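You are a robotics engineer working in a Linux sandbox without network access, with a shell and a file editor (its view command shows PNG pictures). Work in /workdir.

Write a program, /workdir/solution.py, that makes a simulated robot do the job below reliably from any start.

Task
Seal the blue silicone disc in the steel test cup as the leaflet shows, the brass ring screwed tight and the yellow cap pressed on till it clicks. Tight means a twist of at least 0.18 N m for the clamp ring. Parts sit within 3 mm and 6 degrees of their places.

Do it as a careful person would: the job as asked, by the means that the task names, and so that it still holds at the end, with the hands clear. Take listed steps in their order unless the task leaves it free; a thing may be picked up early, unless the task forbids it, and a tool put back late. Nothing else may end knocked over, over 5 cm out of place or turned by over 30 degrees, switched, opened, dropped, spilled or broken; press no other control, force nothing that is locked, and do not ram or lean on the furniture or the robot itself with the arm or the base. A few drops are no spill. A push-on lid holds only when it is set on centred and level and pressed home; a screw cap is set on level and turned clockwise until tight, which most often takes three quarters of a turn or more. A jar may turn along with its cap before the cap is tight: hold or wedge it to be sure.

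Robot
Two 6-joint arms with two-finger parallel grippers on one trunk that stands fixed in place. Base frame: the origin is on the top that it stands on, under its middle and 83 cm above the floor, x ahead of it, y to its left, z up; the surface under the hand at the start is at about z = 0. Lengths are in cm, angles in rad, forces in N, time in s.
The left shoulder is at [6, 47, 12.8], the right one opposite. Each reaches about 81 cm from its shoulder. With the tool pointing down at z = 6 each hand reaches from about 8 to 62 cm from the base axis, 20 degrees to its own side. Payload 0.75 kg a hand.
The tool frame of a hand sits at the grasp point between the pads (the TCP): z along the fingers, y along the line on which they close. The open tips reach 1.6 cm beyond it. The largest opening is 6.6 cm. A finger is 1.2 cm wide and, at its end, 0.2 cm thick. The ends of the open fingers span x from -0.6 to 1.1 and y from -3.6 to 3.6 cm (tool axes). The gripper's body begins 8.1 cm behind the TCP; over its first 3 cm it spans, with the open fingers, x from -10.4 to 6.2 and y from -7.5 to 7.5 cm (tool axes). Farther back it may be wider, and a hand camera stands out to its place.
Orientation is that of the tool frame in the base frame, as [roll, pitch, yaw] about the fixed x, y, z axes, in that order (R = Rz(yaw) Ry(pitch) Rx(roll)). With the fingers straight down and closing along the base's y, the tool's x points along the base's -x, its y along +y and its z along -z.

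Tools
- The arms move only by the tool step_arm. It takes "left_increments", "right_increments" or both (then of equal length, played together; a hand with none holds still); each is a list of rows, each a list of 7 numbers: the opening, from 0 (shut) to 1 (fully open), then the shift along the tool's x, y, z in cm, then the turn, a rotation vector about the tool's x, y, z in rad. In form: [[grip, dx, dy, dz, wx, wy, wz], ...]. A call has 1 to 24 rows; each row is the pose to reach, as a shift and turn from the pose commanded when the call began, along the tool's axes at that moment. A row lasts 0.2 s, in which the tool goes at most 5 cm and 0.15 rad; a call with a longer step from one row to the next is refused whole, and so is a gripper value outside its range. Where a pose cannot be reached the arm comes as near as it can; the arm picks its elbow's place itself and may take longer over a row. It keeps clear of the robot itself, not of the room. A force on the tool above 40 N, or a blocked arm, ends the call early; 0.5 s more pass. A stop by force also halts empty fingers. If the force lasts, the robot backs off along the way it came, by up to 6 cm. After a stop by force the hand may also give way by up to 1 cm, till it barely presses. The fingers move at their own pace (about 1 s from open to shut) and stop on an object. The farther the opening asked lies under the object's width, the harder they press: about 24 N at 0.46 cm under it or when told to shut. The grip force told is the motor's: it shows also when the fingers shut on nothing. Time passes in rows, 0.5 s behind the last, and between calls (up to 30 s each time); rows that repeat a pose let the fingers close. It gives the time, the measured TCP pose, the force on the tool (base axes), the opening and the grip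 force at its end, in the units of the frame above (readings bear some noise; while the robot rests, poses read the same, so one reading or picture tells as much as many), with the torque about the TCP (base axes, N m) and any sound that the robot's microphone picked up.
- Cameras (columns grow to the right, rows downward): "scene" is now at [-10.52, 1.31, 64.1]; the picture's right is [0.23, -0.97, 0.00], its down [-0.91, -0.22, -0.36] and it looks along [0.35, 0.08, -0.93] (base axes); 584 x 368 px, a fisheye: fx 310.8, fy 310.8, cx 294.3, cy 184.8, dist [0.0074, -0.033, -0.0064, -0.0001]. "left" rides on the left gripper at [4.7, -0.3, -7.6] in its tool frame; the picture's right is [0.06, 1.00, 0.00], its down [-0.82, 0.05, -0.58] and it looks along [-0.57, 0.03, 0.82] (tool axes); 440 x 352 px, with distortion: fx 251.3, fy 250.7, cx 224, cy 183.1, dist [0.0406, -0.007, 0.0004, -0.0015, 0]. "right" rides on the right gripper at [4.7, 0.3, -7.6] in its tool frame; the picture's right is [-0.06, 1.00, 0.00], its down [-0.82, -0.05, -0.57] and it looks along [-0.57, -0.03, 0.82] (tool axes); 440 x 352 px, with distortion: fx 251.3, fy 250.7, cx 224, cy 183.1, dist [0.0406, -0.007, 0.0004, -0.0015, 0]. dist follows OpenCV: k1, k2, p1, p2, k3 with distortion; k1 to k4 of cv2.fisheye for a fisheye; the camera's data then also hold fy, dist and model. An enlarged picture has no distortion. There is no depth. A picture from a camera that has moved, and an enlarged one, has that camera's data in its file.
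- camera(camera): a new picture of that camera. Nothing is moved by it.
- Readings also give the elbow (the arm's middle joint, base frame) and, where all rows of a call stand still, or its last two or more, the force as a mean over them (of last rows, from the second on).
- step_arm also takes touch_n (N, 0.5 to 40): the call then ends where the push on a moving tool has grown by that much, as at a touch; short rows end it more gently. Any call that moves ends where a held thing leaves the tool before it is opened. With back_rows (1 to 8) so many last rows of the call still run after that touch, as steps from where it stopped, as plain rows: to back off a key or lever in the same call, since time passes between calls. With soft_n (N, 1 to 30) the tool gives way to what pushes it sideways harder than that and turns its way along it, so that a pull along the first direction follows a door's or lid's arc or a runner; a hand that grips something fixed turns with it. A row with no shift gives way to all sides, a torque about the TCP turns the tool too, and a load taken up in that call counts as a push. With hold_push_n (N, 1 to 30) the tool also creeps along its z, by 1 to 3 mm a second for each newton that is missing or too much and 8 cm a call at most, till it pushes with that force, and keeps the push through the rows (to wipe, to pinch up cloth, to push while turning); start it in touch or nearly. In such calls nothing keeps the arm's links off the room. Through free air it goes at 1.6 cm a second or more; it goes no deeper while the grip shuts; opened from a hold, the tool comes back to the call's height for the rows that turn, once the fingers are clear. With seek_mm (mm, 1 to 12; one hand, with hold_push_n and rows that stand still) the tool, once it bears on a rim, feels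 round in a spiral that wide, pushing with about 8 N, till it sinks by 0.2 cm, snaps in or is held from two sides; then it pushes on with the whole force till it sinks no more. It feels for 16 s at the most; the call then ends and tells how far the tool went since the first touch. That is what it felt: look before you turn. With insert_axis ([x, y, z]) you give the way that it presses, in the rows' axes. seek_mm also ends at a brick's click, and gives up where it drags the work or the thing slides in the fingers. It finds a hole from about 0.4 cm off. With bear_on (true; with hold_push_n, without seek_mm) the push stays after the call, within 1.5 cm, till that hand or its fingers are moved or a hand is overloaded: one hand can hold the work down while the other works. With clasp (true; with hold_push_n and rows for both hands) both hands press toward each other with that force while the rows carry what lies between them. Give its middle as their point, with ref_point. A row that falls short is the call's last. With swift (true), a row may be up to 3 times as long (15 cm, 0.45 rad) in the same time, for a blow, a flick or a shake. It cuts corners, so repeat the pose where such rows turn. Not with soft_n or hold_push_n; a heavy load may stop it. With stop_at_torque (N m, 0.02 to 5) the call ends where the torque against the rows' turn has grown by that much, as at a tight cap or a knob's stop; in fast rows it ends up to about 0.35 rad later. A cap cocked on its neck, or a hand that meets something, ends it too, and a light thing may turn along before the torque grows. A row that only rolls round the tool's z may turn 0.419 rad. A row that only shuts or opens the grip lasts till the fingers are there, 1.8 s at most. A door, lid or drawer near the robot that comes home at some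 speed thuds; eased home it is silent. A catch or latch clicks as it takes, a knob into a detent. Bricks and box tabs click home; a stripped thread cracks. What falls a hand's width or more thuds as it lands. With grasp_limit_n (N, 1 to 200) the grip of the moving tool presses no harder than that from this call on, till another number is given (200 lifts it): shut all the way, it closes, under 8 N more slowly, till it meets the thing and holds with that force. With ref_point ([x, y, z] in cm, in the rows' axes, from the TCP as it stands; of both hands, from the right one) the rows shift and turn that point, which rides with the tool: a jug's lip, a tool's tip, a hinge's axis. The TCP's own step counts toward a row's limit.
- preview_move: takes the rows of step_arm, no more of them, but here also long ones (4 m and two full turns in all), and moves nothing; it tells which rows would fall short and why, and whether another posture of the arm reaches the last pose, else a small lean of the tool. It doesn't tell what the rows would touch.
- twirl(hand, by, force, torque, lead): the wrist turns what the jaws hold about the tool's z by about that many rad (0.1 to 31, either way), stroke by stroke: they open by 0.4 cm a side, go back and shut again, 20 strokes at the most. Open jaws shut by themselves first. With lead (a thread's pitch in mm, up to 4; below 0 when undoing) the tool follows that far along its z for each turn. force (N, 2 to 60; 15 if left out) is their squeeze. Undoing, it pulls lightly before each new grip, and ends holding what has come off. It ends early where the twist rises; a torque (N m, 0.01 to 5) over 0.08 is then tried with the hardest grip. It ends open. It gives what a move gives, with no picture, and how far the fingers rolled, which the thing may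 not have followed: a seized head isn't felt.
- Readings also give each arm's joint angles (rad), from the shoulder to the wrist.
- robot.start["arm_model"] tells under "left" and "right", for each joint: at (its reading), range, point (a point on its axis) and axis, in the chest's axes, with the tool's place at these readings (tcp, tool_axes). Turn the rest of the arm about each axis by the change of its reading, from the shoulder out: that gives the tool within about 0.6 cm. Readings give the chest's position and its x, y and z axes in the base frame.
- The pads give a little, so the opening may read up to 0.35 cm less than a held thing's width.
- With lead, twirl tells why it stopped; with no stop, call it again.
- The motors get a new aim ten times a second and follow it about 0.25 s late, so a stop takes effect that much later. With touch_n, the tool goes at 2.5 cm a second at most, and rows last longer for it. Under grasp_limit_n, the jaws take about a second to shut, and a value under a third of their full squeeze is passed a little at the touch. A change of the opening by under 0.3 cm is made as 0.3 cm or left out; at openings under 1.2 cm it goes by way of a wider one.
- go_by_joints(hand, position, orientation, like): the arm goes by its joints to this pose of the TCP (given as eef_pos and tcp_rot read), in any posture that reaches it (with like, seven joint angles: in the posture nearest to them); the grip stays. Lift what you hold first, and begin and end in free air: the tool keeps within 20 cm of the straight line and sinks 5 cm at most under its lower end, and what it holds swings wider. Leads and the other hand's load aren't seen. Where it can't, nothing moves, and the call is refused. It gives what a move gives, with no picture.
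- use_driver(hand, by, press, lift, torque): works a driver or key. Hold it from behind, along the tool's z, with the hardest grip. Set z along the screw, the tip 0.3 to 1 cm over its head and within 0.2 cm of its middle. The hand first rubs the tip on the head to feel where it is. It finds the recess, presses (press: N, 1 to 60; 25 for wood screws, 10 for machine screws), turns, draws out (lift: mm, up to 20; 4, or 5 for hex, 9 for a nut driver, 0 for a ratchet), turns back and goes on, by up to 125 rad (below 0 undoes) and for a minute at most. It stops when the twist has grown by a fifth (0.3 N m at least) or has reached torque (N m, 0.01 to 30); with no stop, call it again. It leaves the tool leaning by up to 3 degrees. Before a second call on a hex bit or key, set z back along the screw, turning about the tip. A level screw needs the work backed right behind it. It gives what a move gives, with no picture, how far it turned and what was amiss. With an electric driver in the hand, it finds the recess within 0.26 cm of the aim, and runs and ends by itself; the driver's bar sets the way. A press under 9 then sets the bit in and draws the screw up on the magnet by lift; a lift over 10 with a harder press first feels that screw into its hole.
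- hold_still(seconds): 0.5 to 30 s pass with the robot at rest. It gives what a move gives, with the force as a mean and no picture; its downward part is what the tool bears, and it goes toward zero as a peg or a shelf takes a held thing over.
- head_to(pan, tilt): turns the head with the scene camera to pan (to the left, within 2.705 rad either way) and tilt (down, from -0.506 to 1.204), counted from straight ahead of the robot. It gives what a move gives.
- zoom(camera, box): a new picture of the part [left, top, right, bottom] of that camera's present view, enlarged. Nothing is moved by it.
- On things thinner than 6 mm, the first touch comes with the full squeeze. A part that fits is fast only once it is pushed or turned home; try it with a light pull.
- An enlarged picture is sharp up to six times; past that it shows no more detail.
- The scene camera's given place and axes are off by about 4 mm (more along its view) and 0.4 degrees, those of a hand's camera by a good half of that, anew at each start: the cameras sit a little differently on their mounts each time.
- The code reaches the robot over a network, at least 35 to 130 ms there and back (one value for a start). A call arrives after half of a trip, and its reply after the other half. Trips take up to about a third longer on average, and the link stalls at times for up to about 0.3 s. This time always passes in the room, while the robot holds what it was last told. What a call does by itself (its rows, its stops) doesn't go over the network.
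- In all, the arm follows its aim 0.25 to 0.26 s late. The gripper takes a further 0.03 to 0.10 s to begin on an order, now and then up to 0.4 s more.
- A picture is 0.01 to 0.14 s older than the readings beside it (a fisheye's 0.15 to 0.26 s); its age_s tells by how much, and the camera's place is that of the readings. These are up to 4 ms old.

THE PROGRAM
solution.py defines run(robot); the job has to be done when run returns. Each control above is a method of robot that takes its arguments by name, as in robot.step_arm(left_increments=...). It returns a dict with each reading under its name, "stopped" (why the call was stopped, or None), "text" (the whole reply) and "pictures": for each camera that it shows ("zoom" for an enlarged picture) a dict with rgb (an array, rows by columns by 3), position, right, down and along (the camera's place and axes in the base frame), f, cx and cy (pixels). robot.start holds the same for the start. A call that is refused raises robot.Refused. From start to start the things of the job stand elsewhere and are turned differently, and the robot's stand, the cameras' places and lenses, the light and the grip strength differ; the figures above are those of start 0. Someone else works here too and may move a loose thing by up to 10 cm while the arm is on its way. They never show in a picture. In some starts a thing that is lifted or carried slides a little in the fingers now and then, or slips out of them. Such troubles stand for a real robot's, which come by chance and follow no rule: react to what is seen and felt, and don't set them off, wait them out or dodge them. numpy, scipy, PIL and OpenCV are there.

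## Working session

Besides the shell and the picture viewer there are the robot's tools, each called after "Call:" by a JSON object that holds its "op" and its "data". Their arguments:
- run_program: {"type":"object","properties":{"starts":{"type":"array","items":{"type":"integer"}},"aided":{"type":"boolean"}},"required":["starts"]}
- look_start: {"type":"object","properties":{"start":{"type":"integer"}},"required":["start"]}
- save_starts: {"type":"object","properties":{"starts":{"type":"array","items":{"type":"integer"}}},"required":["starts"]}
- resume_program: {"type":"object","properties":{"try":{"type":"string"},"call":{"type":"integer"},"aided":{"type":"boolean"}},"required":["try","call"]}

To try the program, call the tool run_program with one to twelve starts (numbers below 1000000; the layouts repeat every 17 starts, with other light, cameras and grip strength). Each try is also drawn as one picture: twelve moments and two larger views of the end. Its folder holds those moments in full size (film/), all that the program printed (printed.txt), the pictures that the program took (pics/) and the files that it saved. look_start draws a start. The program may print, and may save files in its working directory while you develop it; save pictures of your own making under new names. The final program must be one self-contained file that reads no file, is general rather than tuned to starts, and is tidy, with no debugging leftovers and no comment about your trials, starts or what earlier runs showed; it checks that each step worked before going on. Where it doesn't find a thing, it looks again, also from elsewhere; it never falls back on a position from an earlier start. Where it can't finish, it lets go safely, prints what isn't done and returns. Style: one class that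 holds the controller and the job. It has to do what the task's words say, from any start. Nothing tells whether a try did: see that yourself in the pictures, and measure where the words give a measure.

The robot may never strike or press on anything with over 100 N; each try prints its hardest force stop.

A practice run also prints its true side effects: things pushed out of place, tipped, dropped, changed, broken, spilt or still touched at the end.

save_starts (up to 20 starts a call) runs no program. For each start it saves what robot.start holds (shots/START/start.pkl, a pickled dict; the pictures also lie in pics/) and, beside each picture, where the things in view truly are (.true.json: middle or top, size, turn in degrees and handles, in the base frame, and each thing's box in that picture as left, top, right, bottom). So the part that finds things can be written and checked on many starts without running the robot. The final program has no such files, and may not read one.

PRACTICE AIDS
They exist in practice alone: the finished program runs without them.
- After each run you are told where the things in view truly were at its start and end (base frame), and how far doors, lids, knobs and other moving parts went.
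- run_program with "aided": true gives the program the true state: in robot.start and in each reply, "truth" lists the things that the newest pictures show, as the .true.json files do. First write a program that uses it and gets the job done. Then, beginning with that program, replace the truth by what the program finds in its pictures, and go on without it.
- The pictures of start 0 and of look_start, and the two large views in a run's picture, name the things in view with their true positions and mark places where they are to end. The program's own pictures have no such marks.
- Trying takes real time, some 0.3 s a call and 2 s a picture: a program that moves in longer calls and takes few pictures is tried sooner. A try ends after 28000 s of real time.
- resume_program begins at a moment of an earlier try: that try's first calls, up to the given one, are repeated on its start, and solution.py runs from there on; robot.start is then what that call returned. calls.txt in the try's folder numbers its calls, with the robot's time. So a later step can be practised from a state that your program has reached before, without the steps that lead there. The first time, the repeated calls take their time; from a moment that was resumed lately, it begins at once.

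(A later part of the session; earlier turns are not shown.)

View /workdir/layers092.png

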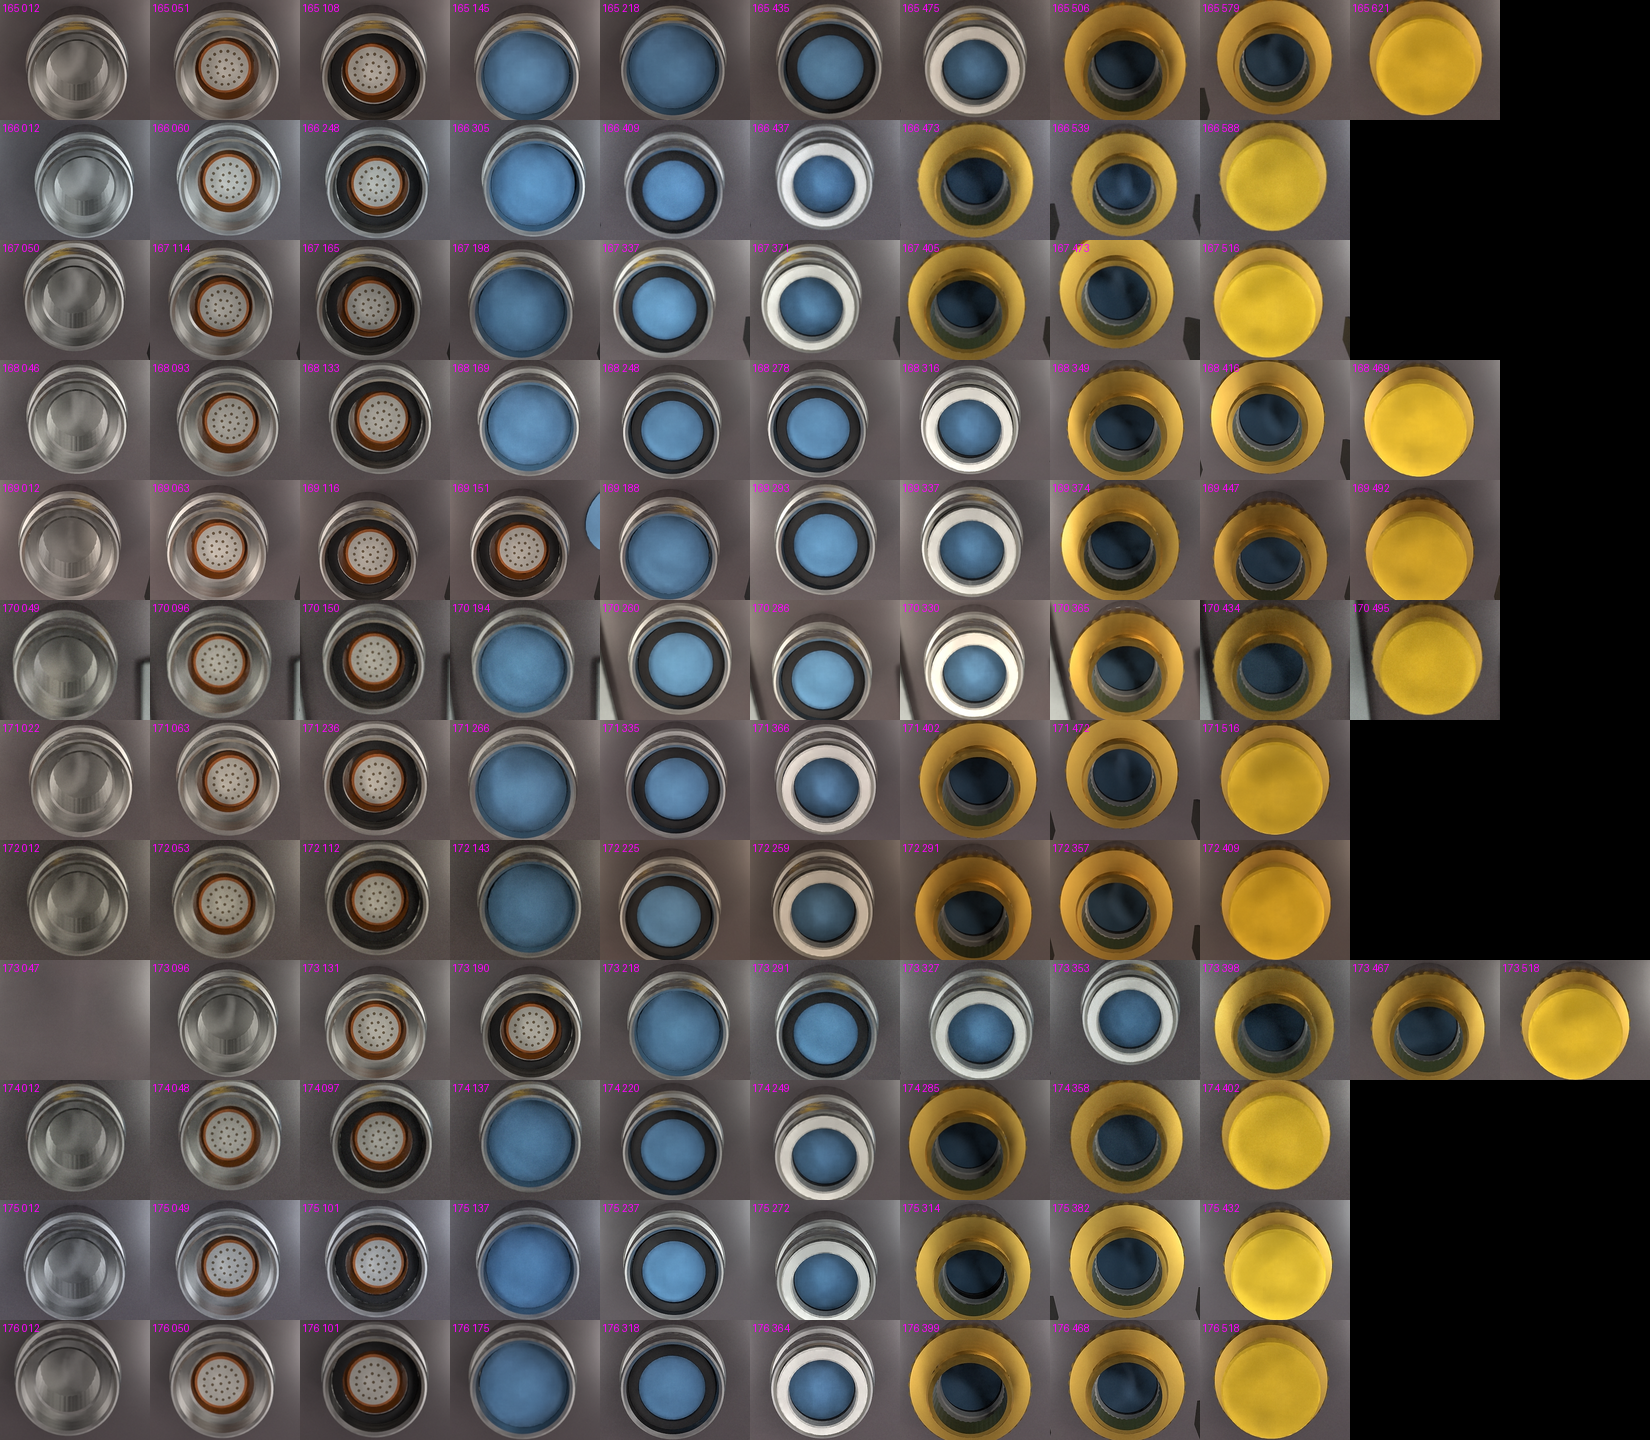

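View /workdir/events092.png

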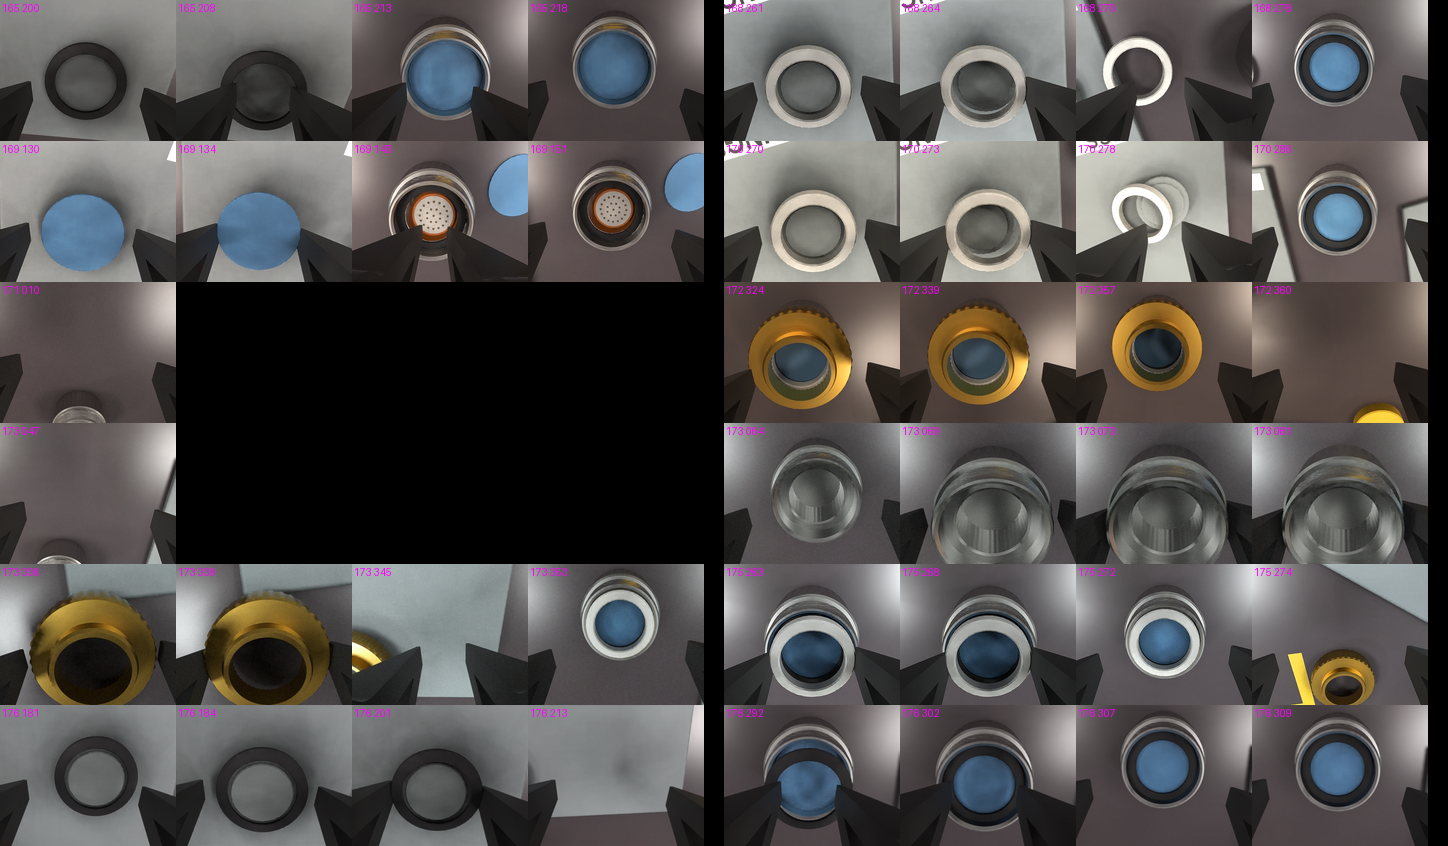

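```bash
cd /workdir && cmp solution.py final_v8.py && echo same && python3 -m py_compile solution.py && echo compiles && wc -l solution.py && grep -nE "open\(|pickle|truth|np\.load|imread|imwrite|\.save\(" solution.py; grep -nE "^class |^def " solution.py
```

```text
same
compiles
1285 solution.py
57:def turn(vector):
61:def turn_of(matrix):
65:def unit(vector):
69:def tilt_to(normal):
74:def circle(radius, height=0.0, count=48):
79:def project(view, points):
84:def sample(image, pixels):
91:class Job:
1284:def run(robot):
```

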